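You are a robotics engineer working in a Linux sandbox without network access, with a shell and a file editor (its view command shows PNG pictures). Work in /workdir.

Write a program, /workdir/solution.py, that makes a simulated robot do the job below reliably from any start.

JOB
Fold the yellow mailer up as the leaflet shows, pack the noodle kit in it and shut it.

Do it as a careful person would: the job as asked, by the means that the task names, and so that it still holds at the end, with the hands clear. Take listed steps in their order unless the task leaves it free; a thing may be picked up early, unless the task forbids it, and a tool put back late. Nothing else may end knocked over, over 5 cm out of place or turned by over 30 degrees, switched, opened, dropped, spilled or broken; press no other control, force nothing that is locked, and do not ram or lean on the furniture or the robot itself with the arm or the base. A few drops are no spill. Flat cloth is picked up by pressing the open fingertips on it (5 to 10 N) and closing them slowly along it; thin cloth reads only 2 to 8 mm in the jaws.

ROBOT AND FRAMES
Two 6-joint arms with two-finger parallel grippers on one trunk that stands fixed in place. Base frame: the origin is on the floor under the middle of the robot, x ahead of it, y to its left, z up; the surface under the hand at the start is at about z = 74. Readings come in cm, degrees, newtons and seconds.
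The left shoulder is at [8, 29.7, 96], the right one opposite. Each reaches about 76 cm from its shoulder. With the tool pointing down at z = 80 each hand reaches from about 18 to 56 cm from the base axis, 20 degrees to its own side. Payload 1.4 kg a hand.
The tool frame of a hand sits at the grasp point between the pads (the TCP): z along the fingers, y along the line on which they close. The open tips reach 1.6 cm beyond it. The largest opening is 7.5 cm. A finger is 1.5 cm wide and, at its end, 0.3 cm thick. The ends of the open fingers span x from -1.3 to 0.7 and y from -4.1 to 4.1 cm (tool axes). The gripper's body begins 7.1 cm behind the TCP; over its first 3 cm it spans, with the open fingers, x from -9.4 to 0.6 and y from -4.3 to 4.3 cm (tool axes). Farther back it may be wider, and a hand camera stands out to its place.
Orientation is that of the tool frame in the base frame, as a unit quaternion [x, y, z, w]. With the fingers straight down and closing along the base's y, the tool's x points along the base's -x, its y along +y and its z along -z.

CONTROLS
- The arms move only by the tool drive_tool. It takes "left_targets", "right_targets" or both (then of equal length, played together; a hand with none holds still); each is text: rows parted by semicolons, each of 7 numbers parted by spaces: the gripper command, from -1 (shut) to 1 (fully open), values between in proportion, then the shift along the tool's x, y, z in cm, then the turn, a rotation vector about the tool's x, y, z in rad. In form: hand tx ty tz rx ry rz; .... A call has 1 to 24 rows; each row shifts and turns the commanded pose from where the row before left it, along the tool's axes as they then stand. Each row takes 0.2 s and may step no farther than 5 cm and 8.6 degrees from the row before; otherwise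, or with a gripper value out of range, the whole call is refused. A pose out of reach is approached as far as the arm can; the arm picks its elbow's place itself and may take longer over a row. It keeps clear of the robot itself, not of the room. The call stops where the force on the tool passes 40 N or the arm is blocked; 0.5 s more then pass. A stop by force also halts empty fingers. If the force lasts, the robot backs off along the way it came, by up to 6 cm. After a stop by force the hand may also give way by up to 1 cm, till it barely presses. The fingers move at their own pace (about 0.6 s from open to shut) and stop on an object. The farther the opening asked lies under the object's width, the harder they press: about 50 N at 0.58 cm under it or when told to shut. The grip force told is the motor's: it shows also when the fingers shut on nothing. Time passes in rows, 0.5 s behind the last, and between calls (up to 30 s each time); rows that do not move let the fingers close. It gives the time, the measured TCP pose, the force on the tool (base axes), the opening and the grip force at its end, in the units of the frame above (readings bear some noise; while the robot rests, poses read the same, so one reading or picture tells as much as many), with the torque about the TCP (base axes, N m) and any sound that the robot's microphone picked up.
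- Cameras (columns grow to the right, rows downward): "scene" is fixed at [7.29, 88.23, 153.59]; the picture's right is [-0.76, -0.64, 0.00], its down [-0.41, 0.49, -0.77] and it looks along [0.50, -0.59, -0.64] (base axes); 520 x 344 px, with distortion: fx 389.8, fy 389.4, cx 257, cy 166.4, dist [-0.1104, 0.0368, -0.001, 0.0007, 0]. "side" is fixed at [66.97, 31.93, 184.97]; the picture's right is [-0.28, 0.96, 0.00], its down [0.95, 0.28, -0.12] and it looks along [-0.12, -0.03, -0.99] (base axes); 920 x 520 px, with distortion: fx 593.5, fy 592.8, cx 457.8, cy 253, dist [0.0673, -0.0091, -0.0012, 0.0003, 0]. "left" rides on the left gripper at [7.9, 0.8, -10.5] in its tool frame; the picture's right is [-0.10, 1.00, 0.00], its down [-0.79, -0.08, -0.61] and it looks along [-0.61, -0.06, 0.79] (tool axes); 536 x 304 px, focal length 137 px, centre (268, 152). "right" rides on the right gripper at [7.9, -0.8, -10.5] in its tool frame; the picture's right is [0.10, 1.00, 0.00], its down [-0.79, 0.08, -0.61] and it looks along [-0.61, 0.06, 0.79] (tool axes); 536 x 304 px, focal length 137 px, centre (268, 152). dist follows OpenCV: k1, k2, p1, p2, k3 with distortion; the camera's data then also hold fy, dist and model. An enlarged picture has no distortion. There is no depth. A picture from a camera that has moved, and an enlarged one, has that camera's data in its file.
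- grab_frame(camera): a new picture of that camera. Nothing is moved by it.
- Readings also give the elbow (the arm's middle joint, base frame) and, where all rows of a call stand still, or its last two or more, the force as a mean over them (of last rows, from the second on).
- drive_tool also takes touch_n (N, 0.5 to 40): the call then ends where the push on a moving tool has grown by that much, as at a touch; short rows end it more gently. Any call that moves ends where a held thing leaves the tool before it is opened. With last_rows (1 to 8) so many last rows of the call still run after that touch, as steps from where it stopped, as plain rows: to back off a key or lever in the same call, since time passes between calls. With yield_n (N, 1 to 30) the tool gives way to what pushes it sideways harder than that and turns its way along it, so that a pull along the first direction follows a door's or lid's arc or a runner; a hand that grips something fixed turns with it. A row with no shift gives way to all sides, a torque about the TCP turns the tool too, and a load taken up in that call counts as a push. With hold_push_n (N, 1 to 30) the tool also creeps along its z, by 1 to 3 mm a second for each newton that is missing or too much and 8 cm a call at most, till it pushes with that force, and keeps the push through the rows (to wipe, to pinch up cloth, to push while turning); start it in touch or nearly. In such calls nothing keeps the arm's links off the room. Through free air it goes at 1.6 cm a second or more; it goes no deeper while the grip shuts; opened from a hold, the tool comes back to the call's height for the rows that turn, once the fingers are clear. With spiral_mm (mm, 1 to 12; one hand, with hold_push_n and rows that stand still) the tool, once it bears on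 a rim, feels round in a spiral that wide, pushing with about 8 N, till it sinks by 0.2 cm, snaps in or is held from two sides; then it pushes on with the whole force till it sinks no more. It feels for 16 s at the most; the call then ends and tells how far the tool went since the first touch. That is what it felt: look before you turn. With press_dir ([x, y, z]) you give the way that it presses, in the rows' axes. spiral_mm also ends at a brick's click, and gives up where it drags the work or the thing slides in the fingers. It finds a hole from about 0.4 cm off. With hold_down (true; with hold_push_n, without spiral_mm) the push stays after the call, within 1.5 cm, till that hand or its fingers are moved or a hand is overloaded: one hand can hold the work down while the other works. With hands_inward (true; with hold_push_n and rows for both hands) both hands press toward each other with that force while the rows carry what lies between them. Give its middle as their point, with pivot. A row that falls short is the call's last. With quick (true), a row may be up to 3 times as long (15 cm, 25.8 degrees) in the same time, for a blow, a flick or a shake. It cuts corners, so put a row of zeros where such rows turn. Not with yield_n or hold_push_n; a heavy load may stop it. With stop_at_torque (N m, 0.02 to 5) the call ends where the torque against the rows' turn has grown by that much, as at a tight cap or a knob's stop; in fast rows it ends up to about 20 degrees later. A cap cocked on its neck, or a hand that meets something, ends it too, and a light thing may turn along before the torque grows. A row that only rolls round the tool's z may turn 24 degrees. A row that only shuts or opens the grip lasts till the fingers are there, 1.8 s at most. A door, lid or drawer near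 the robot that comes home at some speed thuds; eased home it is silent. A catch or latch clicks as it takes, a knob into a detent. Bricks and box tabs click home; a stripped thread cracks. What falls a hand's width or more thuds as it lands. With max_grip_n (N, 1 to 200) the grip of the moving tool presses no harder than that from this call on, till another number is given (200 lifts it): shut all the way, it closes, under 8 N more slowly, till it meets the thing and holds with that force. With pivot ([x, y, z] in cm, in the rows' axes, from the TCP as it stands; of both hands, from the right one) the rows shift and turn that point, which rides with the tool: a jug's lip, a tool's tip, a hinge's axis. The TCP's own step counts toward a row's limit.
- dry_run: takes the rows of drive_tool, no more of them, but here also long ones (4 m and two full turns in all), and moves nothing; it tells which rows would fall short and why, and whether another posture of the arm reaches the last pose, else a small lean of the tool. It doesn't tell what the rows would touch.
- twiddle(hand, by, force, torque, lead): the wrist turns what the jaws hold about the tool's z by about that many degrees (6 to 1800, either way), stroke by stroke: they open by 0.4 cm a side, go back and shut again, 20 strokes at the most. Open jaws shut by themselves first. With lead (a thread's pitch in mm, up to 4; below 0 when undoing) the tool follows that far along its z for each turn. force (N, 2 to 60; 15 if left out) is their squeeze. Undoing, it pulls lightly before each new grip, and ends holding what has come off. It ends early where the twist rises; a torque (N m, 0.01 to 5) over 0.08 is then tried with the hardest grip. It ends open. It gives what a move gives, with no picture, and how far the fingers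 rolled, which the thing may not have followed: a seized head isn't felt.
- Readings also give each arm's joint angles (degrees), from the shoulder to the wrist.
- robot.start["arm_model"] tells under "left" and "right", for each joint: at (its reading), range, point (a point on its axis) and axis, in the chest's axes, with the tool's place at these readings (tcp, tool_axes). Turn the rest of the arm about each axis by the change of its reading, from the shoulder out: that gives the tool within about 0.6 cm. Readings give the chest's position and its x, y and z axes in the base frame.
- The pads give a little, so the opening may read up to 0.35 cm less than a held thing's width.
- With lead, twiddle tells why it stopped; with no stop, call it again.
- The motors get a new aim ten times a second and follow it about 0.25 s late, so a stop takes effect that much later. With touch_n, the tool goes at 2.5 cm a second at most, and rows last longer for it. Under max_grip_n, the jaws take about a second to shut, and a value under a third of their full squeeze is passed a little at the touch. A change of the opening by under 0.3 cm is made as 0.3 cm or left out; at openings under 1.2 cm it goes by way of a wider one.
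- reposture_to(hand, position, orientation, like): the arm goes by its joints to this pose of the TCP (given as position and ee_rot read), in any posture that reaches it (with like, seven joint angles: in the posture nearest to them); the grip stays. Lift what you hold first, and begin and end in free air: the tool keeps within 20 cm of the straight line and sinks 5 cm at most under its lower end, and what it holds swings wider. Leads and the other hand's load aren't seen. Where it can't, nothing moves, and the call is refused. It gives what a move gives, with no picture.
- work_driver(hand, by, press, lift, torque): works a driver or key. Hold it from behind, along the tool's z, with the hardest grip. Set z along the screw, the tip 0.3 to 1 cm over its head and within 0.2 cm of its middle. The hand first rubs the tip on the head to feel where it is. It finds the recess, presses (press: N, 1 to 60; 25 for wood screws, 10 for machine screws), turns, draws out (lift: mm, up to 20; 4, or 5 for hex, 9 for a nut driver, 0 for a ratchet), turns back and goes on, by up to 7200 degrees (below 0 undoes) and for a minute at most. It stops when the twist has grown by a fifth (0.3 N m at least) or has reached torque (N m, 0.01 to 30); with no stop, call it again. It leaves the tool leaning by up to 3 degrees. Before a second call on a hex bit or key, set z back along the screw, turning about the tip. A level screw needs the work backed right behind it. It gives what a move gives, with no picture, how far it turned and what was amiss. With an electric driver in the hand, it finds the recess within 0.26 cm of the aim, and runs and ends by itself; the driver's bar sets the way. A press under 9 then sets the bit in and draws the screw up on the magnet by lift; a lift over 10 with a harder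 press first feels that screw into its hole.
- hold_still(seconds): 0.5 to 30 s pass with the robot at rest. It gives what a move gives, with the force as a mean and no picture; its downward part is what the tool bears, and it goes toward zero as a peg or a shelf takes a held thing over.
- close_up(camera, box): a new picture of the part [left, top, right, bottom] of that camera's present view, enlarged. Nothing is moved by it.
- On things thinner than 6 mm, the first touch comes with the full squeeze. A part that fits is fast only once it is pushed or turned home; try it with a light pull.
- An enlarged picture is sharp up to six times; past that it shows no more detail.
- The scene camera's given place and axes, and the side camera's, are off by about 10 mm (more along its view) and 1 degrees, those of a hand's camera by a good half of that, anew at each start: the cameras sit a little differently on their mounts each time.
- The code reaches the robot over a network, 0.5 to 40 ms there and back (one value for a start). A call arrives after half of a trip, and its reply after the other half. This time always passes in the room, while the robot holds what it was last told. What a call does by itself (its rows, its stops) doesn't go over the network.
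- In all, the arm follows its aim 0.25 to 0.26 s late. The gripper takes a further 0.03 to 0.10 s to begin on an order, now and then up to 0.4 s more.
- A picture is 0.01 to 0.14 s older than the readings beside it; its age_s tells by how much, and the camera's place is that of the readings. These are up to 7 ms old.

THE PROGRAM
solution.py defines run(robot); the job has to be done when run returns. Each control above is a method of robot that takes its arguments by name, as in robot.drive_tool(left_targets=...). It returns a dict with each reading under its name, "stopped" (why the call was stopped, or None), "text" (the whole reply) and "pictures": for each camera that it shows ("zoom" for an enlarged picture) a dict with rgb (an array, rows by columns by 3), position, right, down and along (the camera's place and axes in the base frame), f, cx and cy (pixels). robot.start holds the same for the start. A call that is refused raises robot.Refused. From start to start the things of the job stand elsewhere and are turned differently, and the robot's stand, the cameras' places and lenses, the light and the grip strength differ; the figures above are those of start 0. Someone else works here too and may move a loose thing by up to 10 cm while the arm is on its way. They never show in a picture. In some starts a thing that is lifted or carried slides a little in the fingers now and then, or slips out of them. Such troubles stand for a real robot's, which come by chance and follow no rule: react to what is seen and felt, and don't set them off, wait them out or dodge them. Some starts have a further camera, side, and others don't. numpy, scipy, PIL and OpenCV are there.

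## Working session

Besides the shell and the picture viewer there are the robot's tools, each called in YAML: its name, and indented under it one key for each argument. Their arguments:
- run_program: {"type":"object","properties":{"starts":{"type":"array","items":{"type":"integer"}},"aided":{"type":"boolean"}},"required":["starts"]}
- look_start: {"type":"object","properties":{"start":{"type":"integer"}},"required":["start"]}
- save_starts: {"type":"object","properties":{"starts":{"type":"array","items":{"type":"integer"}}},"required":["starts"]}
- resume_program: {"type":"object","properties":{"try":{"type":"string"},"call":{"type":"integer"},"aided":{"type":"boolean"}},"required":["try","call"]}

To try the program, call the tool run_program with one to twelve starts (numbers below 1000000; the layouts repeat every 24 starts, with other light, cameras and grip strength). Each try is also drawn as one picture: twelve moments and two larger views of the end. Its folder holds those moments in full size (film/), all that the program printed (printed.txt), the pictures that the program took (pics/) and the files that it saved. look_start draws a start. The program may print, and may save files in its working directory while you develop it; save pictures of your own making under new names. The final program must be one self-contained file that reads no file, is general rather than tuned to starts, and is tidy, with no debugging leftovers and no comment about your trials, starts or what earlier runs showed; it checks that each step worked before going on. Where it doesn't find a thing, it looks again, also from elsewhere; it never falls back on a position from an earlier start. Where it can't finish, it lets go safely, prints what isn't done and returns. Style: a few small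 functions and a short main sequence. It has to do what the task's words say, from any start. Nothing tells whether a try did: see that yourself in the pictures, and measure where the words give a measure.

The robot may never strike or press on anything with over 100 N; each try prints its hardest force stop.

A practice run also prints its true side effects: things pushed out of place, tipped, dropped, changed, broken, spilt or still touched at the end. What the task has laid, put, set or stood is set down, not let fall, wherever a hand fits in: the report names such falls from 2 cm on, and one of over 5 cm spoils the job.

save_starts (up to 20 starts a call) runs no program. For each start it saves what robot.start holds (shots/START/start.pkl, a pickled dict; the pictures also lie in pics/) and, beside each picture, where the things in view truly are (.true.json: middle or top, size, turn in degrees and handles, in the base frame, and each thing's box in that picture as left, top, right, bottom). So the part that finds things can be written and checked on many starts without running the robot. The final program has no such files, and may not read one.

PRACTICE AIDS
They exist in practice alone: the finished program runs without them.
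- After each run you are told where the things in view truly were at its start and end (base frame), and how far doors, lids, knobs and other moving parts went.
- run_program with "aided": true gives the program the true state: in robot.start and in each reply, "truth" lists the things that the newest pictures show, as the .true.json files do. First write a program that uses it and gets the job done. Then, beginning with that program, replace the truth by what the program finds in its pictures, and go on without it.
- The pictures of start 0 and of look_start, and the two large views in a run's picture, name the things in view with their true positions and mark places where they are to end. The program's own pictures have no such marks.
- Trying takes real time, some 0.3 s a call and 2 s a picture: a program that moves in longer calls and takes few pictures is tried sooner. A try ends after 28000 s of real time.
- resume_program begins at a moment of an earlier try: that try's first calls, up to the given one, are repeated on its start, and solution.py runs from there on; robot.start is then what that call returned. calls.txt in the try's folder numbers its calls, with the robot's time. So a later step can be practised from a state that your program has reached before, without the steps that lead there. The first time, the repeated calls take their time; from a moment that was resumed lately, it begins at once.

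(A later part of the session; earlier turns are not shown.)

run_program:
  starts: [26,17,31,33,16,32,29,35,36,37,39,43]
  aided: true

```text
start 26: the program ran to its end; ended at 1153 s after 635 calls; force stops 2, the hardest at 46 N; side effects: kit flap is still touched; picture: runs/147_start26/film.png
truly, at the start (base frame, cm): yellow mailer middle [46.1, 30.6, 74.1], turned 26.0 degrees; noodle kit middle [48.4, -11.9, 75.9], turned -155.0 degrees; yellow mailer inside top [45.9, 31.0, 74.2], turned 26.0 degrees; yellow mailer left back ear middle [29.9, 33.5, 74.1], turned to 0.0 degrees (shut 90.0, open 0.0); yellow mailer left lid wing middle [26.7, 43.0, 74.1], turned to 0.0 degrees (shut 90.0, open 0.0); yellow mailer left outer wall middle [33.7, 24.7, 74.1], turned to -0.0 degrees (shut 90.0, open 0.0); yellow mailer left wall top middle [30.7, 23.3, 74.1], turned to -0.0 degrees (shut 90.0, open 0.0); yellow mailer left inner wall middle [27.8, 21.8, 74.1], turned to -0.0 degrees (shut 90.0, open 0.0); yellow mailer back wall middle [41.9, 39.4, 74.1], turned to -0.0 degrees (shut 90.0, open 0.0); yellow mailer lid middle [37.7, 48.0, 74.1], turned to 0.0 degrees (shut 90.0, open 0.0); yellow mailer left front ear middle [38.2, 16.3, 74.1], turned to -0.0 degrees (shut 90.0, open 0.0); yellow mailer tuck flap middle [33.7, 56.4, 74.1], turned to 0.0 degrees (shut 90.0, open 0.0); yellow mailer front wall middle [50.3, 21.9, 74.1], turned to 0.0 degrees (shut 90.0, open 0.0); yellow mailer right lid wing middle [48.5, 53.5, 74.1], turned to 0.0 degrees (shut 90.0, open 0.0); yellow mailer right back ear middle [53.9, 45.0, 74.1], turned to 0.0 degrees (shut 90.0, open 0.0); yellow mailer right outer wall middle [58.4, 36.6, 74.1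], turned to 0.0 degrees (shut 90.0, open 0.0)
truly, at the end (base frame, cm): yellow mailer middle [43.4, -22.9, 74.1], turned -103.0 degrees; noodle kit middle [39.7, -22.5, 76.1], turned -103.0 degrees; yellow mailer inside top [43.8, -23.0, 74.2], turned -103.0 degrees; yellow mailer tuck flap middle [49.8, -24.4, 92.4], turned to 114.7 degrees (shut 90.0, open 0.0); yellow mailer lid middle [51.2, -24.7, 86.7], turned to -11.2 degrees (shut 90.0, open 0.0); yellow mailer right lid wing middle [46.8, -35.0, 87.3], turned to 57.2 degrees (shut 90.0, open 0.0); yellow mailer left lid wing middle [51.2, -14.7, 87.4], turned to 89.3 degrees (shut 90.0, open 0.0); yellow mailer right wall top middle [41.0, -33.0, 80.3], turned to 95.7 degrees (shut 90.0, open 0.0); yellow mailer back wall middle [49.9, -24.4, 77.2], turned to 89.4 degrees (shut 90.0, open 0.0); yellow mailer left wall top middle [45.8, -12.8, 80.3], turned to 87.1 degrees (shut 90.0, open 0.0); yellow mailer front wall middle [37.0, -21.3, 77.2], turned to 90.4 degrees (shut 90.0, open 0.0); yellow mailer right inner wall middle [41.1, -32.7, 77.2], turned to 83.6 degrees (shut 90.0, open 0.0); yellow mailer right outer wall middle [41.0, -33.2, 77.2], turned to 89.6 degrees (shut 90.0, open 0.0); yellow mailer left inner wall middle [45.7, -13.0, 77.3], turned to 92.2 degrees (shut 90.0, open 0.0); yellow mailer left outer wall middle [45.8, -12.5, 77.2], turned to 89.6 degrees (shut 90.0, open 0.0)
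truly, parts that move: yellow mailer left back ear turns from 90 (shut) to 0 (open) degrees: 0 at the start, -27.6 to 149.9 on the way, 89.6 at the end; yellow mailer left lid wing turns from 90 (shut) to 0 (open) degrees: 0 at the start, -16 to 151.2 on the way, 89.3 at the end; yellow mailer left outer wall turns from 90 (shut) to 0 (open) degrees: -0 at the start, -0 to 90.4 on the way, 89.6 at the end; yellow mailer left wall top turns from 90 (shut) to 0 (open) degrees: -0 at the start, -0.1 to 103.8 on the way, 87.1 at the end; yellow mailer left inner wall turns from 90 (shut) to 0 (open) degrees: -0 at the start, -0 to 109.8 on the way, 92.2 at the end; yellow mailer back wall turns from 90 (shut) to 0 (open) degrees: -0 at the start, -0 to 149.1 on the way, 89.4 at the end; yellow mailer lid turns from 90 (shut) to 0 (open) degrees: 0 at the start, -15.6 to 24.6 on the way, -11.2 at the end; yellow mailer left front ear turns from 90 (shut) to 0 (open) degrees: -0 at the start, -10.4 to 152.6 on the way, 89.6 at the end
The job is not finished; not folded: lid, tuck.

start 17: the program ran to its end; ended at 1154 s after 660 calls; force stops 0; side effects: none; picture: runs/147_start17/film.png
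truly, at the start (base frame, cm): yellow mailer middle [37.7, 4.2, 74.1], turned -75.0 degrees; noodle kit middle [39.2, -22.9, 76.0], turned 86.0 degrees; yellow mailer inside top [38.1, 4.3, 74.2], turned -75.0 degrees; yellow mailer right front ear middle [32.0, -11.2, 74.1], turned to 0.0 degrees (shut 90.0, open 0.0); yellow mailer right inner wall middle [43.1, -15.4, 74.1], turned to -0.0 degrees (shut 90.0, open 0.0); yellow mailer right wall top middle [42.2, -12.2, 74.1], turned to -0.0 degrees (shut 90.0, open 0.0); yellow mailer left outer wall middle [34.1, 17.4, 74.1], turned to 0.0 degrees (shut 90.0, open 0.0); yellow mailer front wall middle [28.4, 1.6, 74.1], turned to 0.0 degrees (shut 90.0, open 0.0); yellow mailer left front ear middle [25.0, 14.5, 74.1], turned to 0.0 degrees (shut 90.0, open 0.0); yellow mailer right outer wall middle [41.3, -9.0, 74.1], turned to 0.0 degrees (shut 90.0, open 0.0); yellow mailer left wall top middle [33.2, 20.6, 74.1], turned to -0.0 degrees (shut 90.0, open 0.0); yellow mailer left inner wall middle [32.4, 23.8, 74.1], turned to -0.0 degrees (shut 90.0, open 0.0); yellow mailer back wall middle [47.1, 6.7, 74.1], turned to -0.0 degrees (shut 90.0, open 0.0); yellow mailer left back ear middle [43.4, 19.5, 74.1], turned to 0.0 degrees (shut 90.0, open 0.0); yellow mailer right back ear middle [50.4, -6.1, 74.1], turned to 0.0 degrees (shut 90.0, open 0.0); yellow mailer lid middle [56.3, 9.3, 74.1], turned to 0.0 degrees (shut 90.0, open 0.0)
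truly, at the end (base frame, cm): yellow mailer middle [46.4, 0.5, 74.1], turned -92.0 degrees; noodle kit middle [45.9, 0.6, 76.1], turned 86.0 degrees; yellow mailer left wall top middle [46.8, 10.9, 80.3], turned to 87.2 degrees (shut 90.0, open 0.0); yellow mailer right wall top middle [46.0, -9.9, 80.3], turned to 86.9 degrees (shut 90.0, open 0.0); yellow mailer left outer wall middle [46.8, 11.1, 77.2], turned to 89.6 degrees (shut 90.0, open 0.0); yellow mailer left lid wing middle [46.6, 10.3, 77.7], turned to 89.6 degrees (shut 90.0, open 0.0); yellow mailer right outer wall middle [46.0, -10.1, 77.2], turned to 89.6 degrees (shut 90.0, open 0.0); yellow mailer right lid wing middle [45.9, -9.1, 77.7], turned to 92.8 degrees (shut 90.0, open 0.0); yellow mailer right inner wall middle [46.0, -9.6, 77.3], turned to 92.4 degrees (shut 90.0, open 0.0); yellow mailer lid middle [46.4, 0.5, 80.1], turned to 91.5 degrees (shut 90.0, open 0.0); yellow mailer front wall middle [39.7, 0.8, 77.2], turned to 89.4 degrees (shut 90.0, open 0.0); yellow mailer tuck flap middle [40.0, 0.8, 77.1], turned to 88.1 degrees (shut 90.0, open 0.0); leaflet middle [76.2, 49.6, 87.3], turned -93.0 degrees
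truly, parts that move: yellow mailer right front ear turns from 90 (shut) to 0 (open) degrees: 0 at the start, -12.9 to 151.9 on the way, 89.6 at the end; yellow mailer right inner wall turns from 90 (shut) to 0 (open) degrees: -0 at the start, -0 to 109.8 on the way, 92.4 at the end; yellow mailer right wall top turns from 90 (shut) to 0 (open) degrees: -0 at the start, -0 to 103.8 on the way, 86.9 at the end; yellow mailer left outer wall turns from 90 (shut) to 0 (open) degrees: 0 at the start, 0 to 90.5 on the way, 89.6 at the end; yellow mailer front wall turns from 90 (shut) to 0 (open) degrees: 0 at the start, 0 to 144.4 on the way, 89.4 at the end; yellow mailer left front ear turns from 90 (shut) to 0 (open) degrees: 0 at the start, -12.9 to 150.9 on the way, 89.6 at the end; yellow mailer right outer wall turns from 90 (shut) to 0 (open) degrees: 0 at the start, 0 to 90.4 on the way, 89.6 at the end; yellow mailer left wall top turns from 90 (shut) to 0 (open) degrees: -0 at the start, -1.2 to 103.3 on the way, 87.2 at the end
The noodle kit is packed and the mailer is shut.

start 31: the program ran to its end; ended at 1133 s after 637 calls; force stops 0; side effects: none; picture: runs/147_start31/film.png
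truly, at the start (base frame, cm): yellow mailer middle [45.9, 27.1, 74.1], turned -62.0 degrees; noodle kit middle [55.8, -16.2, 75.9], turned -62.0 degrees; yellow mailer inside top [46.2, 27.2, 74.2], turned -62.0 degrees; yellow mailer front wall middle [37.3, 22.5, 74.1], turned to 0.0 degrees (shut 90.0, open 0.0); yellow mailer left front ear middle [31.1, 34.3, 74.1], turned to -0.0 degrees (shut 90.0, open 0.0); yellow mailer left outer wall middle [39.4, 39.1, 74.1], turned to 0.0 degrees (shut 90.0, open 0.0); yellow mailer left wall top middle [37.8, 42.1, 74.1], turned to 0.0 degrees (shut 90.0, open 0.0); yellow mailer left inner wall middle [36.2, 45.0, 74.1], turned to 0.0 degrees (shut 90.0, open 0.0); yellow mailer right front ear middle [43.7, 10.8, 74.1], turned to -0.0 degrees (shut 90.0, open 0.0); yellow mailer right outer wall middle [52.3, 15.0, 74.1], turned to 0.0 degrees (shut 90.0, open 0.0); yellow mailer back wall middle [54.4, 31.7, 74.1], turned to -0.0 degrees (shut 90.0, open 0.0); yellow mailer left back ear middle [48.0, 43.3, 74.1], turned to 0.0 degrees (shut 90.0, open 0.0); yellow mailer right wall top middle [53.9, 12.1, 74.1], turned to 0.0 degrees (shut 90.0, open 0.0); yellow mailer right inner wall middle [55.5, 9.2, 74.1], turned to 0.0 degrees (shut 90.0, open 0.0); yellow mailer right back ear middle [60.6, 19.9, 74.1], turned to 0.0 degrees (shut 90.0, open 0.0); yellow mailer lid middle [62.8, 36.2, 74.1], turned to 0.0 degrees (shut 90.0, open 0.0)
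truly, at the end (base frame, cm): yellow mailer middle [43.8, -0.2, 74.1], turned -92.0 degrees; noodle kit middle [43.4, -0.2, 76.1], turned 87.0 degrees; yellow mailer inside top [44.2, -0.2, 74.2], turned -92.0 degrees; yellow mailer left wall top middle [44.1, 10.2, 80.3], turned to 87.7 degrees (shut 90.0, open 0.0); yellow mailer right wall top middle [43.4, -10.6, 80.3], turned to 87.2 degrees (shut 90.0, open 0.0); yellow mailer left outer wall middle [44.1, 10.4, 77.2], turned to 89.6 degrees (shut 90.0, open 0.0); yellow mailer left lid wing middle [44.0, 9.6, 77.7], turned to 89.1 degrees (shut 90.0, open 0.0); yellow mailer right outer wall middle [43.4, -10.8, 77.2], turned to 89.6 degrees (shut 90.0, open 0.0); yellow mailer right lid wing middle [43.3, -10.0, 77.7], turned to 89.7 degrees (shut 90.0, open 0.0); yellow mailer right inner wall middle [43.4, -10.3, 77.3], turned to 92.1 degrees (shut 90.0, open 0.0); yellow mailer lid middle [43.8, -0.2, 80.1], turned to 91.4 degrees (shut 90.0, open 0.0); yellow mailer tuck flap middle [37.4, 0.0, 77.1], turned to 88.1 degrees (shut 90.0, open 0.0); yellow mailer front wall middle [37.1, 0.0, 77.2], turned to 89.4 degrees (shut 90.0, open 0.0)
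truly, parts that move: yellow mailer front wall turns from 90 (shut) to 0 (open) degrees: 0 at the start, -0.1 to 142.6 on the way, 89.4 at the end; yellow mailer left front ear turns from 90 (shut) to 0 (open) degrees: -0 at the start, -9.5 to 151.9 on the way, 89.6 at the end; yellow mailer left outer wall turns from 90 (shut) to 0 (open) degrees: 0 at the start, 0 to 90.4 on the way, 89.6 at the end; yellow mailer left wall top turns from 90 (shut) to 0 (open) degrees: 0 at the start, -0.2 to 103.5 on the way, 87.7 at the end; yellow mailer left inner wall turns from 90 (shut) to 0 (open) degrees: 0 at the start, -0.1 to 100.9 on the way, 91.6 at the end; yellow mailer right front ear turns from 90 (shut) to 0 (open) degrees: -0 at the start, -9.5 to 151.2 on the way, 89.6 at the end; yellow mailer right outer wall turns from 90 (shut) to 0 (open) degrees: 0 at the start, 0 to 90.4 on the way, 89.6 at the end; yellow mailer back wall turns from 90 (shut) to 0 (open) degrees: -0 at the start, -0 to 145 on the way, 91.2 at the end
The noodle kit is packed and the mailer is shut.

start 33: the program ran to its end; ended at 1145 s after 633 calls; force stops 0; side effects: none; picture: runs/147_start33/film.png
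truly, at the start (base frame, cm): yellow mailer middle [35.9, 21.6, 74.1], turned -93.0 degrees; noodle kit middle [43.6, -23.1, 75.9], turned 57.0 degrees; yellow mailer inside top [36.3, 21.6, 74.2], turned -93.0 degrees; yellow mailer right inner wall middle [35.0, 1.3, 74.1], turned to 0.0 degrees (shut 90.0, open 0.0); yellow mailer right wall top middle [35.2, 4.6, 74.1], turned to 0.0 degrees (shut 90.0, open 0.0); yellow mailer right front ear middle [25.8, 8.7, 74.1], turned to -0.0 degrees (shut 90.0, open 0.0); yellow mailer right outer wall middle [35.3, 7.9, 74.1], turned to 0.0 degrees (shut 90.0, open 0.0); yellow mailer front wall middle [26.3, 22.0, 74.1], turned to 0.0 degrees (shut 90.0, open 0.0); yellow mailer back wall middle [45.6, 21.2, 74.1], turned to -0.0 degrees (shut 90.0, open 0.0); yellow mailer left outer wall middle [36.5, 35.3, 74.1], turned to 0.0 degrees (shut 90.0, open 0.0); yellow mailer left front ear middle [27.0, 35.3, 74.1], turned to -0.0 degrees (shut 90.0, open 0.0); yellow mailer right back ear middle [44.9, 7.9, 74.1], turned to 0.0 degrees (shut 90.0, open 0.0); yellow mailer left wall top middle [36.7, 38.6, 74.1], turned to 0.0 degrees (shut 90.0, open 0.0); yellow mailer left back ear middle [46.0, 34.5, 74.1], turned to 0.0 degrees (shut 90.0, open 0.0); yellow mailer left inner wall middle [36.8, 41.9, 74.1], turned to 0.0 degrees (shut 90.0, open 0.0); yellow mailer lid middle [55.2, 20.7, 74.1], turned to 0.0 degrees (shut 90.0, open 0.0)
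truly, at the end (base frame, cm): yellow mailer middle [42.0, 0.4, 74.1], turned -96.0 degrees; noodle kit middle [41.9, 0.8, 76.1], turned 86.0 degrees; yellow mailer inside top [42.4, 0.3, 74.2], turned -96.0 degrees; yellow mailer left wall top middle [43.0, 10.7, 80.3], turned to 87.1 degrees (shut 90.0, open 0.0); yellow mailer right wall top middle [41.0, -10.0, 80.3], turned to 88.2 degrees (shut 90.0, open 0.0); yellow mailer left outer wall middle [43.1, 10.9, 77.2], turned to 89.6 degrees (shut 90.0, open 0.0); yellow mailer left lid wing middle [42.9, 10.1, 77.7], turned to 90.2 degrees (shut 90.0, open 0.0); yellow mailer right outer wall middle [40.9, -10.2, 77.2], turned to 89.6 degrees (shut 90.0, open 0.0); yellow mailer right lid wing middle [40.9, -9.4, 77.7], turned to 89.7 degrees (shut 90.0, open 0.0); yellow mailer right inner wall middle [41.0, -9.7, 77.3], turned to 91.1 degrees (shut 90.0, open 0.0); yellow mailer lid middle [42.1, 0.3, 80.1], turned to 91.4 degrees (shut 90.0, open 0.0); yellow mailer back wall middle [48.5, -0.3, 77.2], turned to 90.4 degrees (shut 90.0, open 0.0); yellow mailer front wall middle [35.4, 1.0, 77.2], turned to 89.4 degrees (shut 90.0, open 0.0); yellow mailer tuck flap middle [35.6, 1.0, 77.1], turned to 88.1 degrees (shut 90.0, open 0.0); leaflet middle [71.2, 52.9, 87.3], turned -79.0 degrees
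truly, parts that move: yellow mailer right inner wall turns from 90 (shut) to 0 (open) degrees: 0 at the start, -0.1 to 104.7 on the way, 91.1 at the end; yellow mailer right wall top turns from 90 (shut) to 0 (open) degrees: 0 at the start, 0 to 103.4 on the way, 88.2 at the end; yellow mailer right front ear turns from 90 (shut) to 0 (open) degrees: -0 at the start, -10.9 to 153.8 on the way, 89.6 at the end; yellow mailer right outer wall turns from 90 (shut) to 0 (open) degrees: 0 at the start, 0 to 90.4 on the way, 89.6 at the end; yellow mailer front wall turns from 90 (shut) to 0 (open) degrees: 0 at the start, -0.1 to 143.3 on the way, 89.4 at the end; yellow mailer back wall turns from 90 (shut) to 0 (open) degrees: -0 at the start, -0 to 147.9 on the way, 90.4 at the end; yellow mailer left outer wall turns from 90 (shut) to 0 (open) degrees: 0 at the start, 0 to 90.4 on the way, 89.6 at the end; yellow mailer left front ear turns from 90 (shut) to 0 (open) degrees: -0 at the start, -10.9 to 152.2 on the way, 89.6 at the end
The noodle kit is packed and the mailer is shut.

start 16: the program ran to its end; ended at 1137 s after 633 calls; force stops 0; side effects: none; picture: runs/147_start16/film.png
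truly, at the start (base frame, cm): yellow mailer middle [40.9, 16.6, 74.1], turned -71.0 degrees; noodle kit middle [43.7, -33.7, 75.9], turned 136.0 degrees; yellow mailer inside top [41.3, 16.8, 74.2], turned -71.0 degrees; yellow mailer front wall middle [31.8, 13.4, 74.1], turned to 0.0 degrees (shut 90.0, open 0.0); yellow mailer right front ear middle [36.4, 0.9, 74.1], turned to -0.0 degrees (shut 90.0, open 0.0); yellow mailer left front ear middle [27.5, 26.0, 74.1], turned to -0.0 degrees (shut 90.0, open 0.0); yellow mailer right outer wall middle [45.5, 3.7, 74.1], turned to 0.0 degrees (shut 90.0, open 0.0); yellow mailer left outer wall middle [36.4, 29.5, 74.1], turned to 0.0 degrees (shut 90.0, open 0.0); yellow mailer right wall top middle [46.6, 0.6, 74.1], turned to 0.0 degrees (shut 90.0, open 0.0); yellow mailer left wall top middle [35.3, 32.7, 74.1], turned to 0.0 degrees (shut 90.0, open 0.0); yellow mailer back wall middle [50.1, 19.8, 74.1], turned to -0.0 degrees (shut 90.0, open 0.0); yellow mailer right inner wall middle [47.7, -2.5, 74.1], turned to 0.0 degrees (shut 90.0, open 0.0); yellow mailer left inner wall middle [34.2, 35.8, 74.1], turned to 0.0 degrees (shut 90.0, open 0.0); yellow mailer right back ear middle [54.4, 7.2, 74.1], turned to 0.0 degrees (shut 90.0, open 0.0); yellow mailer left back ear middle [45.5, 32.3, 74.1], turned to 0.0 degrees (shut 90.0, open 0.0); yellow mailer lid middle [59.1, 23.0, 74.1], turned to 0.0 degrees (shut 90.0, open 0.0)
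truly, at the end (base frame, cm): yellow mailer middle [44.1, 0.4, 74.1], turned -96.0 degrees; noodle kit middle [43.8, 0.6, 76.1], turned -96.0 degrees; yellow mailer inside top [44.5, 0.4, 74.2], turned -96.0 degrees; yellow mailer left wall top middle [45.1, 10.8, 80.3], turned to 86.8 degrees (shut 90.0, open 0.0); yellow mailer right wall top middle [43.1, -9.9, 80.3], turned to 87.7 degrees (shut 90.0, open 0.0); yellow mailer left outer wall middle [45.1, 11.0, 77.2], turned to 89.6 degrees (shut 90.0, open 0.0); yellow mailer left lid wing middle [44.9, 10.2, 77.7], turned to 89.1 degrees (shut 90.0, open 0.0); yellow mailer right outer wall middle [43.1, -10.1, 77.2], turned to 89.6 degrees (shut 90.0, open 0.0); yellow mailer right lid wing middle [43.1, -9.2, 77.7], turned to 90.0 degrees (shut 90.0, open 0.0); yellow mailer lid middle [44.2, 0.4, 80.1], turned to 91.5 degrees (shut 90.0, open 0.0); yellow mailer front wall middle [37.5, 1.1, 77.2], turned to 89.4 degrees (shut 90.0, open 0.0); yellow mailer tuck flap middle [37.7, 1.1, 77.1], turned to 88.1 degrees (shut 90.0, open 0.0); yellow mailer back wall middle [50.6, -0.2, 77.2], turned to 90.3 degrees (shut 90.0, open 0.0); leaflet middle [81.8, 45.7, 87.3], turned -90.0 degrees
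truly, parts that move: yellow mailer front wall turns from 90 (shut) to 0 (open) degrees: 0 at the start, 0 to 142.1 on the way, 89.4 at the end; yellow mailer right front ear turns from 90 (shut) to 0 (open) degrees: -0 at the start, -8.4 to 151.1 on the way, 89.6 at the end; yellow mailer left front ear turns from 90 (shut) to 0 (open) degrees: -0 at the start, -8.4 to 151.6 on the way, 89.6 at the end; yellow mailer right outer wall turns from 90 (shut) to 0 (open) degrees: 0 at the start, 0 to 90.4 on the way, 89.6 at the end; yellow mailer left outer wall turns from 90 (shut) to 0 (open) degrees: 0 at the start, 0 to 90.4 on the way, 89.6 at the end; yellow mailer right wall top turns from 90 (shut) to 0 (open) degrees: 0 at the start, 0 to 103.5 on the way, 87.7 at the end; yellow mailer left wall top turns from 90 (shut) to 0 (open) degrees: 0 at the start, 0 to 103.7 on the way, 86.8 at the end; yellow mailer back wall turns from 90 (shut) to 0 (open) degrees: -0 at the start, -0 to 149.6 on the way, 90.3 at the end
The noodle kit is packed and the mailer is shut.

start 32: the program ran to its end; ended at 1221 s after 679 calls; force stops 0; side effects: none; picture: runs/147_start32/film.png
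truly, at the start (base frame, cm): yellow mailer middle [46.5, 18.0, 74.1], turned -129.0 degrees; noodle kit middle [46.7, -17.4, 75.9], turned 162.0 degrees; yellow mailer inside top [46.8, 17.7, 74.2], turned -129.0 degrees; yellow mailer right front ear middle [30.6, 13.8, 74.1], turned to -0.0 degrees (shut 90.0, open 0.0); yellow mailer front wall middle [39.0, 24.1, 74.1], turned to 0.0 degrees (shut 90.0, open 0.0); yellow mailer right outer wall middle [37.8, 7.4, 74.1], turned to 0.0 degrees (shut 90.0, open 0.0); yellow mailer right wall top middle [35.7, 4.8, 74.1], turned to 0.0 degrees (shut 90.0, open 0.0); yellow mailer right inner wall middle [33.6, 2.3, 74.1], turned to 0.0 degrees (shut 90.0, open 0.0); yellow mailer right back ear middle [45.4, 1.6, 74.1], turned to 0.0 degrees (shut 90.0, open 0.0); yellow mailer left front ear middle [47.5, 34.3, 74.1], turned to -0.0 degrees (shut 90.0, open 0.0); yellow mailer back wall middle [54.0, 11.8, 74.1], turned to -0.0 degrees (shut 90.0, open 0.0); yellow mailer left outer wall middle [55.2, 28.5, 74.1], turned to 0.0 degrees (shut 90.0, open 0.0); yellow mailer left wall top middle [57.3, 31.1, 74.1], turned to 0.0 degrees (shut 90.0, open 0.0); yellow mailer right lid wing middle [53.9, -3.8, 74.1], turned to 0.0 degrees (shut 90.0, open 0.0); yellow mailer left back ear middle [62.3, 22.2, 74.1], turned to 0.0 degrees (shut 90.0, open 0.0); yellow mailer left inner wall middle [59.4, 33.7, 74.1], turned to 0.0 degrees (shut 90.0, open 0.0)
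truly, at the end (base frame, cm): yellow mailer middle [43.4, 0.0, 74.1], turned -88.0 degrees; noodle kit middle [42.9, 0.3, 76.1], turned -89.0 degrees; yellow mailer inside top [43.8, 0.0, 74.2], turned -88.0 degrees; yellow mailer left wall top middle [43.1, 10.4, 80.3], turned to 87.8 degrees (shut 90.0, open 0.0); yellow mailer right wall top middle [43.7, -10.4, 80.3], turned to 86.8 degrees (shut 90.0, open 0.0); yellow mailer left outer wall middle [43.1, 10.6, 77.2], turned to 89.6 degrees (shut 90.0, open 0.0); yellow mailer left lid wing middle [43.1, 9.8, 77.7], turned to 89.1 degrees (shut 90.0, open 0.0); yellow mailer left inner wall middle [43.1, 10.1, 77.3], turned to 91.6 degrees (shut 90.0, open 0.0); yellow mailer right outer wall middle [43.7, -10.6, 77.2], turned to 89.6 degrees (shut 90.0, open 0.0); yellow mailer right lid wing middle [43.6, -9.8, 77.7], turned to 89.1 degrees (shut 90.0, open 0.0); yellow mailer right inner wall middle [43.7, -10.1, 77.3], turned to 92.5 degrees (shut 90.0, open 0.0); yellow mailer lid middle [43.5, 0.0, 80.1], turned to 91.4 degrees (shut 90.0, open 0.0); yellow mailer back wall middle [50.0, 0.2, 77.2], turned to 90.4 degrees (shut 90.0, open 0.0); yellow mailer tuck flap middle [37.0, -0.2, 77.1], turned to 88.2 degrees (shut 90.0, open 0.0); yellow mailer front wall middle [36.8, -0.2, 77.2], turned to 89.4 degrees (shut 90.0, open 0.0)
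truly, parts that move: yellow mailer right front ear turns from 90 (shut) to 0 (open) degrees: -0 at the start, -24 to 153.7 on the way, 89.6 at the end; yellow mailer front wall turns from 90 (shut) to 0 (open) degrees: 0 at the start, 0 to 147.8 on the way, 89.4 at the end; yellow mailer right outer wall turns from 90 (shut) to 0 (open) degrees: 0 at the start, 0 to 90.5 on the way, 89.6 at the end; yellow mailer right wall top turns from 90 (shut) to 0 (open) degrees: 0 at the start, -0.1 to 103.1 on the way, 86.8 at the end; yellow mailer right inner wall turns from 90 (shut) to 0 (open) degrees: 0 at the start, -0.1 to 109.1 on the way, 92.5 at the end; yellow mailer right back ear turns from 90 (shut) to 0 (open) degrees: 0 at the start, -23.8 to 160.7 on the way, 89.7 at the end; yellow mailer left front ear turns from 90 (shut) to 0 (open) degrees: -0 at the start, -24 to 152.4 on the way, 89.6 at the end; yellow mailer back wall turns from 90 (shut) to 0 (open) degrees: -0 at the start, -0 to 147.8 on the way, 90.4 at the end
The noodle kit is packed and the mailer is shut.

start 29: the program ran to its end; ended at 1131 s after 628 calls; force stops 0; side effects: none; picture: runs/147_start29/film.png
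truly, at the start (base frame, cm): yellow mailer middle [47.0, 17.9, 74.1], turned -79.0 degrees; noodle kit middle [55.2, -10.6, 76.0], turned 151.0 degrees; yellow mailer inside top [47.4, 18.0, 74.2], turned -79.0 degrees; yellow mailer left front ear middle [35.0, 29.1, 74.1], turned to -0.0 degrees (shut 90.0, open 0.0); yellow mailer front wall middle [37.5, 16.0, 74.1], turned to 0.0 degrees (shut 90.0, open 0.0); yellow mailer left outer wall middle [44.3, 31.4, 74.1], turned to 0.0 degrees (shut 90.0, open 0.0); yellow mailer left wall top middle [43.6, 34.6, 74.1], turned to 0.0 degrees (shut 90.0, open 0.0); yellow mailer left inner wall middle [43.0, 37.9, 74.1], turned to 0.0 degrees (shut 90.0, open 0.0); yellow mailer right front ear middle [40.3, 3.0, 74.1], turned to -0.0 degrees (shut 90.0, open 0.0); yellow mailer left back ear middle [53.7, 32.9, 74.1], turned to 0.0 degrees (shut 90.0, open 0.0); yellow mailer back wall middle [56.5, 19.9, 74.1], turned to -0.0 degrees (shut 90.0, open 0.0); yellow mailer right outer wall middle [49.7, 4.5, 74.1], turned to 0.0 degrees (shut 90.0, open 0.0); yellow mailer right wall top middle [50.4, 1.3, 74.1], turned to -0.0 degrees (shut 90.0, open 0.0); yellow mailer right inner wall middle [51.0, -2.0, 74.1], turned to -0.0 degrees (shut 90.0, open 0.0); yellow mailer right back ear middle [59.0, 6.8, 74.1], turned to 0.0 degrees (shut 90.0, open 0.0); yellow mailer left lid wing middle [63.7, 33.7, 74.1], turned to 0.0 degrees (shut 90.0, open 0.0)
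truly, at the end (base frame, cm): yellow mailer middle [42.5, 0.2, 74.1], turned -91.0 degrees; noodle kit middle [42.1, 0.5, 76.1], turned -89.0 degrees; yellow mailer inside top [42.9, 0.2, 74.2], turned -91.0 degrees; yellow mailer left wall top middle [42.6, 10.6, 80.3], turned to 87.6 degrees (shut 90.0, open 0.0); yellow mailer right wall top middle [42.3, -10.2, 80.3], turned to 87.1 degrees (shut 90.0, open 0.0); yellow mailer left outer wall middle [42.6, 10.8, 77.2], turned to 89.6 degrees (shut 90.0, open 0.0); yellow mailer left lid wing middle [42.5, 10.0, 77.7], turned to 89.1 degrees (shut 90.0, open 0.0); yellow mailer right outer wall middle [42.3, -10.4, 77.2], turned to 89.6 degrees (shut 90.0, open 0.0); yellow mailer right lid wing middle [42.2, -9.6, 77.7], turned to 89.1 degrees (shut 90.0, open 0.0); yellow mailer lid middle [42.5, 0.2, 80.1], turned to 91.5 degrees (shut 90.0, open 0.0); yellow mailer back wall middle [49.0, 0.1, 77.2], turned to 90.3 degrees (shut 90.0, open 0.0); yellow mailer tuck flap middle [36.1, 0.3, 77.1], turned to 88.1 degrees (shut 90.0, open 0.0); yellow mailer front wall middle [35.8, 0.3, 77.2], turned to 89.4 degrees (shut 90.0, open 0.0)
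truly, parts that move: yellow mailer left front ear turns from 90 (shut) to 0 (open) degrees: -0 at the start, -8.3 to 152.5 on the way, 89.6 at the end; yellow mailer front wall turns from 90 (shut) to 0 (open) degrees: 0 at the start, 0 to 142 on the way, 89.4 at the end; yellow mailer left outer wall turns from 90 (shut) to 0 (open) degrees: 0 at the start, 0 to 90.4 on the way, 89.6 at the end; yellow mailer left wall top turns from 90 (shut) to 0 (open) degrees: 0 at the start, -0.1 to 103.8 on the way, 87.6 at the end; yellow mailer left inner wall turns from 90 (shut) to 0 (open) degrees: 0 at the start, 0 to 109 on the way, 91.7 at the end; yellow mailer right front ear turns from 90 (shut) to 0 (open) degrees: -0 at the start, -8.3 to 152 on the way, 89.6 at the end; yellow mailer left back ear turns from 90 (shut) to 0 (open) degrees: 0 at the start, -24.4 to 152.2 on the way, 89.6 at the end; yellow mailer back wall turns from 90 (shut) to 0 (open) degrees: -0 at the start, -0 to 148 on the way, 90.3 at the end
The noodle kit is packed and the mailer is shut.

start 35: the program ran to its end; ended at 1247 s after 703 calls; force stops 0; side effects: none; picture: runs/147_start35/film.png
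truly, at the start (base frame, cm): yellow mailer middle [44.4, 31.5, 74.1], turned -133.0 degrees; noodle kit middle [50.0, -8.9, 75.9], turned 174.0 degrees; yellow mailer inside top [44.7, 31.2, 74.2], turned -133.0 degrees; yellow mailer right front ear middle [28.4, 28.2, 74.1], turned to -0.0 degrees (shut 90.0, open 0.0); yellow mailer front wall middle [37.3, 38.1, 74.1], turned to 0.0 degrees (shut 90.0, open 0.0); yellow mailer right outer wall middle [35.1, 21.4, 74.1], turned to 0.0 degrees (shut 90.0, open 0.0); yellow mailer right wall top middle [32.8, 19.0, 74.1], turned to 0.0 degrees (shut 90.0, open 0.0); yellow mailer right inner wall middle [30.6, 16.6, 74.1], turned to 0.0 degrees (shut 90.0, open 0.0); yellow mailer right back ear middle [42.3, 15.2, 74.1], turned to 0.0 degrees (shut 90.0, open 0.0); yellow mailer left front ear middle [46.5, 47.7, 74.1], turned to -0.0 degrees (shut 90.0, open 0.0); yellow mailer back wall middle [51.5, 24.8, 74.1], turned to -0.0 degrees (shut 90.0, open 0.0); yellow mailer left outer wall middle [53.8, 41.5, 74.1], turned to 0.0 degrees (shut 90.0, open 0.0); yellow mailer left wall top middle [56.0, 43.9, 74.1], turned to 0.0 degrees (shut 90.0, open 0.0); yellow mailer left back ear middle [60.5, 34.7, 74.1], turned to 0.0 degrees (shut 90.0, open 0.0); yellow mailer right lid wing middle [50.4, 9.3, 74.1], turned to 0.0 degrees (shut 90.0, open 0.0); yellow mailer left inner wall middle [58.3, 46.3, 74.1], turned to 0.0 degrees (shut 90.0, open 0.0)
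truly, at the end (base frame, cm): yellow mailer middle [43.7, 0.6, 74.1], turned -91.0 degrees; noodle kit middle [43.0, 0.3, 76.1], turned -92.0 degrees; yellow mailer left wall top middle [43.9, 11.0, 80.3], turned to 87.4 degrees (shut 90.0, open 0.0); yellow mailer right wall top middle [43.5, -9.8, 80.3], turned to 86.9 degrees (shut 90.0, open 0.0); yellow mailer left outer wall middle [43.9, 11.2, 77.2], turned to 89.6 degrees (shut 90.0, open 0.0); yellow mailer left lid wing middle [43.8, 10.4, 77.7], turned to 89.1 degrees (shut 90.0, open 0.0); yellow mailer left inner wall middle [43.9, 10.7, 77.3], turned to 91.9 degrees (shut 90.0, open 0.0); yellow mailer right outer wall middle [43.5, -10.0, 77.2], turned to 89.6 degrees (shut 90.0, open 0.0); yellow mailer right lid wing middle [43.5, -9.2, 77.7], turned to 89.1 degrees (shut 90.0, open 0.0); yellow mailer right inner wall middle [43.6, -9.5, 77.3], turned to 92.4 degrees (shut 90.0, open 0.0); yellow mailer lid middle [43.8, 0.6, 80.1], turned to 91.4 degrees (shut 90.0, open 0.0); yellow mailer tuck flap middle [37.3, 0.7, 77.1], turned to 88.1 degrees (shut 90.0, open 0.0); yellow mailer front wall middle [37.1, 0.7, 77.2], turned to 89.4 degrees (shut 90.0, open 0.0)
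truly, parts that move: yellow mailer right front ear turns from 90 (shut) to 0 (open) degrees: -0 at the start, -0 to 154.2 on the way, 89.6 at the end; yellow mailer front wall turns from 90 (shut) to 0 (open) degrees: 0 at the start, -0.2 to 132.7 on the way, 89.4 at the end; yellow mailer right outer wall turns from 90 (shut) to 0 (open) degrees: 0 at the start, 0 to 90.4 on the way, 89.6 at the end; yellow mailer right wall top turns from 90 (shut) to 0 (open) degrees: 0 at the start, -0.9 to 103.5 on the way, 86.9 at the end; yellow mailer right inner wall turns from 90 (shut) to 0 (open) degrees: 0 at the start, -0.2 to 107.3 on the way, 92.4 at the end; yellow mailer right back ear turns from 90 (shut) to 0 (open) degrees: 0 at the start, -23 to 148.7 on the way, 89.6 at the end; yellow mailer left front ear turns from 90 (shut) to 0 (open) degrees: -0 at the start, -0 to 151.2 on the way, 89.6 at the end; yellow mailer back wall turns from 90 (shut) to 0 (open) degrees: -0 at the start, -0 to 147.5 on the way, 91.2 at the end
The noodle kit is packed and the mailer is shut.

start 36: the program ran to its end; ended at 1101 s after 617 calls; force stops 0; side effects: none; picture: runs/147_start36/film.png
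truly, at the start (base frame, cm): yellow mailer middle [47.0, 31.4, 74.1], turned 19.0 degrees; noodle kit middle [46.6, -10.5, 75.9], turned 66.0 degrees; yellow mailer inside top [46.9, 31.8, 74.2], turned 19.0 degrees; yellow mailer left outer wall middle [34.1, 27.1, 74.1], turned to 0.0 degrees (shut 90.0, open 0.0); yellow mailer left back ear middle [31.4, 36.2, 74.1], turned to 0.0 degrees (shut 90.0, open 0.0); yellow mailer left wall top middle [30.9, 26.0, 74.1], turned to 0.0 degrees (shut 90.0, open 0.0); yellow mailer left inner wall middle [27.8, 24.9, 74.1], turned to 0.0 degrees (shut 90.0, open 0.0); yellow mailer back wall middle [43.9, 40.6, 74.1], turned to -0.0 degrees (shut 90.0, open 0.0); yellow mailer left front ear middle [37.5, 18.1, 74.1], turned to -0.0 degrees (shut 90.0, open 0.0); yellow mailer left lid wing middle [29.3, 46.1, 74.1], turned to 0.0 degrees (shut 90.0, open 0.0); yellow mailer front wall middle [50.1, 22.3, 74.1], turned to 0.0 degrees (shut 90.0, open 0.0); yellow mailer lid middle [40.9, 49.7, 74.1], turned to 0.0 degrees (shut 90.0, open 0.0); yellow mailer right back ear middle [56.6, 44.7, 74.1], turned to 0.0 degrees (shut 90.0, open 0.0); yellow mailer right outer wall middle [60.0, 35.8, 74.1], turned to 0.0 degrees (shut 90.0, open 0.0); yellow mailer tuck flap middle [37.9, 58.5, 74.1], turned to -0.0 degrees (shut 90.0, open 0.0); yellow mailer right front ear middle [62.7, 26.6, 74.1], turned to -0.0 degrees (shut 90.0, open 0.0)
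truly, at the end (base frame, cm): yellow mailer middle [43.6, 0.6, 74.1], turned -90.0 degrees; noodle kit middle [43.0, 0.2, 76.1], turned 89.0 degrees; yellow mailer left wall top middle [43.6, 11.0, 80.3], turned to 87.5 degrees (shut 90.0, open 0.0); yellow mailer right wall top middle [43.6, -9.8, 80.3], turned to 87.6 degrees (shut 90.0, open 0.0); yellow mailer left outer wall middle [43.6, 11.2, 77.2], turned to 89.6 degrees (shut 90.0, open 0.0); yellow mailer left lid wing middle [43.5, 10.4, 77.7], turned to 89.1 degrees (shut 90.0, open 0.0); yellow mailer left inner wall middle [43.6, 10.7, 77.3], turned to 91.8 degrees (shut 90.0, open 0.0); yellow mailer right outer wall middle [43.6, -10.0, 77.2], turned to 89.6 degrees (shut 90.0, open 0.0); yellow mailer right lid wing middle [43.5, -9.2, 77.7], turned to 89.1 degrees (shut 90.0, open 0.0); yellow mailer right inner wall middle [43.6, -9.5, 77.3], turned to 91.7 degrees (shut 90.0, open 0.0); yellow mailer lid middle [43.7, 0.6, 80.1], turned to 91.5 degrees (shut 90.0, open 0.0); yellow mailer back wall middle [50.2, 0.6, 77.2], turned to 90.4 degrees (shut 90.0, open 0.0); yellow mailer tuck flap middle [37.2, 0.6, 77.1], turned to 88.1 degrees (shut 90.0, open 0.0); yellow mailer front wall middle [37.0, 0.6, 77.2], turned to 89.4 degrees (shut 90.0, open 0.0)
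truly, parts that move: yellow mailer left outer wall turns from 90 (shut) to 0 (open) degrees: 0 at the start, 0 to 90.4 on the way, 89.6 at the end; yellow mailer left back ear turns from 90 (shut) to 0 (open) degrees: 0 at the start, -23.6 to 150.5 on the way, 89.6 at the end; yellow mailer left wall top turns from 90 (shut) to 0 (open) degrees: 0 at the start, 0 to 103.8 on the way, 87.5 at the end; yellow mailer left inner wall turns from 90 (shut) to 0 (open) degrees: 0 at the start, 0 to 111.1 on the way, 91.8 at the end; yellow mailer back wall turns from 90 (shut) to 0 (open) degrees: -0 at the start, -0 to 147.7 on the way, 90.4 at the end; yellow mailer left front ear turns from 90 (shut) to 0 (open) degrees: -0 at the start, -0.2 to 153.3 on the way, 89.6 at the end; yellow mailer left lid wing turns from 90 (shut) to 0 (open) degrees: 0 at the start, -17.2 to 163.3 on the way, 89.1 at the end; yellow mailer front wall turns from 90 (shut) to 0 (open) degrees: 0 at the start, -0.1 to 137.1 on the way, 89.4 at the end
The noodle kit is packed and the mailer is shut.

start 37: the program ran to its end; ended at 1096 s after 599 calls; force stops 0; side effects: none; picture: runs/147_start37/film.png
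truly, at the start (base frame, cm): yellow mailer middle [43.5, 24.5, 74.1], turned 21.0 degrees; noodle kit middle [43.0, -21.6, 75.9], turned -56.0 degrees; yellow mailer inside top [43.4, 24.9, 74.2], turned 21.0 degrees; yellow mailer left back ear middle [27.7, 28.8, 74.1], turned to 0.0 degrees (shut 90.0, open 0.0); yellow mailer left outer wall middle [30.7, 19.7, 74.1], turned to -0.0 degrees (shut 90.0, open 0.0); yellow mailer left wall top middle [27.6, 18.5, 74.1], turned to -0.0 degrees (shut 90.0, open 0.0); yellow mailer left inner wall middle [24.5, 17.4, 74.1], turned to -0.0 degrees (shut 90.0, open 0.0); yellow mailer back wall middle [40.1, 33.6, 74.1], turned to -0.0 degrees (shut 90.0, open 0.0); yellow mailer left lid wing middle [25.3, 38.5, 74.1], turned to 0.0 degrees (shut 90.0, open 0.0); yellow mailer left front ear middle [34.4, 10.9, 74.1], turned to -0.0 degrees (shut 90.0, open 0.0); yellow mailer lid middle [36.7, 42.6, 74.1], turned to 0.0 degrees (shut 90.0, open 0.0); yellow mailer front wall middle [46.9, 15.5, 74.1], turned to 0.0 degrees (shut 90.0, open 0.0); yellow mailer right back ear middle [52.6, 38.1, 74.1], turned to 0.0 degrees (shut 90.0, open 0.0); yellow mailer tuck flap middle [33.4, 51.3, 74.1], turned to -0.0 degrees (shut 90.0, open 0.0); yellow mailer right outer wall middle [56.3, 29.3, 74.1], turned to 0.0 degrees (shut 90.0, open 0.0); yellow mailer right lid wing middle [48.0, 47.1, 74.1], turned to 0.0 degrees (shut 90.0, open 0.0)
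truly, at the end (base frame, cm): yellow mailer middle [42.3, -0.2, 74.1], turned -91.0 degrees; noodle kit middle [41.6, -0.5, 76.1], turned 90.0 degrees; yellow mailer inside top [42.7, -0.2, 74.2], turned -91.0 degrees; yellow mailer left wall top middle [42.5, 10.2, 80.3], turned to 88.5 degrees (shut 90.0, open 0.0); yellow mailer right wall top middle [42.1, -10.6, 80.3], turned to 87.0 degrees (shut 90.0, open 0.0); yellow mailer left outer wall middle [42.5, 10.4, 77.2], turned to 89.6 degrees (shut 90.0, open 0.0); yellow mailer left lid wing middle [42.3, 9.6, 77.7], turned to 89.1 degrees (shut 90.0, open 0.0); yellow mailer right outer wall middle [42.1, -10.8, 77.2], turned to 89.6 degrees (shut 90.0, open 0.0); yellow mailer right lid wing middle [42.1, -10.0, 77.7], turned to 89.1 degrees (shut 90.0, open 0.0); yellow mailer right inner wall middle [42.1, -10.3, 77.3], turned to 92.3 degrees (shut 90.0, open 0.0); yellow mailer lid middle [42.4, -0.2, 80.1], turned to 91.5 degrees (shut 90.0, open 0.0); yellow mailer back wall middle [48.9, -0.3, 77.2], turned to 90.4 degrees (shut 90.0, open 0.0); yellow mailer tuck flap middle [35.9, -0.1, 77.1], turned to 88.1 degrees (shut 90.0, open 0.0); yellow mailer front wall middle [35.7, -0.1, 77.2], turned to 89.4 degrees (shut 90.0, open 0.0); leaflet middle [78.4, 47.2, 87.3], turned -84.0 degrees
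truly, parts that move: yellow mailer left back ear turns from 90 (shut) to 0 (open) degrees: 0 at the start, -18.4 to 149.7 on the way, 89.6 at the end; yellow mailer left outer wall turns from 90 (shut) to 0 (open) degrees: -0 at the start, -0 to 90.4 on the way, 89.6 at the end; yellow mailer left wall top turns from 90 (shut) to 0 (open) degrees: -0 at the start, -0 to 103.3 on the way, 88.5 at the end; yellow mailer left inner wall turns from 90 (shut) to 0 (open) degrees: -0 at the start, -0 to 110.7 on the way, 90.8 at the end; yellow mailer back wall turns from 90 (shut) to 0 (open) degrees: -0 at the start, -0 to 145.9 on the way, 90.4 at the end; yellow mailer left lid wing turns from 90 (shut) to 0 (open) degrees: 0 at the start, -17.7 to 152.8 on the way, 89.1 at the end; yellow mailer left front ear turns from 90 (shut) to 0 (open) degrees: -0 at the start, -12.1 to 150.9 on the way, 89.6 at the end; yellow mailer lid turns from 90 (shut) to 0 (open) degrees: 0 at the start, -8.7 to 91.5 on the way, 91.5 at the end
The noodle kit is packed and the mailer is shut.

start 39: the program ran to its end; ended at 1155 s after 646 calls; force stops 0; side effects: none; picture: runs/147_start39/film.png
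truly, at the start (base frame, cm): yellow mailer middle [38.1, 33.1, 74.1], turned -91.0 degrees; noodle kit middle [50.4, 0.4, 75.9], turned 103.0 degrees; yellow mailer inside top [38.5, 33.1, 74.2], turned -91.0 degrees; yellow mailer front wall middle [28.4, 33.2, 74.1], turned to 0.0 degrees (shut 90.0, open 0.0); yellow mailer right front ear middle [28.4, 19.9, 74.1], turned to -0.0 degrees (shut 90.0, open 0.0); yellow mailer right outer wall middle [37.9, 19.4, 74.1], turned to 0.0 degrees (shut 90.0, open 0.0); yellow mailer left front ear middle [28.6, 46.5, 74.1], turned to -0.0 degrees (shut 90.0, open 0.0); yellow mailer right wall top middle [37.9, 16.0, 74.1], turned to 0.0 degrees (shut 90.0, open 0.0); yellow mailer right inner wall middle [37.9, 12.8, 74.1], turned to 0.0 degrees (shut 90.0, open 0.0); yellow mailer left outer wall middle [38.2, 46.8, 74.1], turned to 0.0 degrees (shut 90.0, open 0.0); yellow mailer back wall middle [47.8, 33.0, 74.1], turned to -0.0 degrees (shut 90.0, open 0.0); yellow mailer right back ear middle [47.5, 19.7, 74.1], turned to 0.0 degrees (shut 90.0, open 0.0); yellow mailer left wall top middle [38.2, 50.1, 74.1], turned to 0.0 degrees (shut 90.0, open 0.0); yellow mailer left inner wall middle [38.3, 53.4, 74.1], turned to 0.0 degrees (shut 90.0, open 0.0); yellow mailer left back ear middle [47.7, 46.3, 74.1], turned to 0.0 degrees (shut 90.0, open 0.0); yellow mailer lid middle [57.4, 32.9, 74.1], turned to 0.0 degrees (shut 90.0, open 0.0)
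truly, at the end (base frame, cm): yellow mailer middle [43.2, -0.2, 74.1], turned -92.0 degrees; noodle kit middle [42.8, -0.3, 76.1], turned 89.0 degrees; yellow mailer right wall top middle [42.9, -10.6, 80.3], turned to 86.9 degrees (shut 90.0, open 0.0); yellow mailer left wall top middle [43.5, 10.2, 80.3], turned to 86.8 degrees (shut 90.0, open 0.0); yellow mailer right outer wall middle [42.9, -10.8, 77.2], turned to 89.6 degrees (shut 90.0, open 0.0); yellow mailer left outer wall middle [43.5, 10.4, 77.2], turned to 89.6 degrees (shut 90.0, open 0.0); yellow mailer right lid wing middle [42.8, -10.0, 77.7], turned to 89.2 degrees (shut 90.0, open 0.0); yellow mailer left lid wing middle [43.4, 9.6, 77.7], turned to 89.1 degrees (shut 90.0, open 0.0); yellow mailer right inner wall middle [42.9, -10.3, 77.3], turned to 92.4 degrees (shut 90.0, open 0.0); yellow mailer left inner wall middle [43.5, 9.9, 77.3], turned to 92.6 degrees (shut 90.0, open 0.0); yellow mailer lid middle [43.3, -0.2, 80.1], turned to 91.4 degrees (shut 90.0, open 0.0); yellow mailer back wall middle [49.8, -0.4, 77.2], turned to 90.4 degrees (shut 90.0, open 0.0); yellow mailer front wall middle [36.6, 0.0, 77.2], turned to 89.4 degrees (shut 90.0, open 0.0); yellow mailer tuck flap middle [36.8, 0.0, 77.1], turned to 88.1 degrees (shut 90.0, open 0.0)
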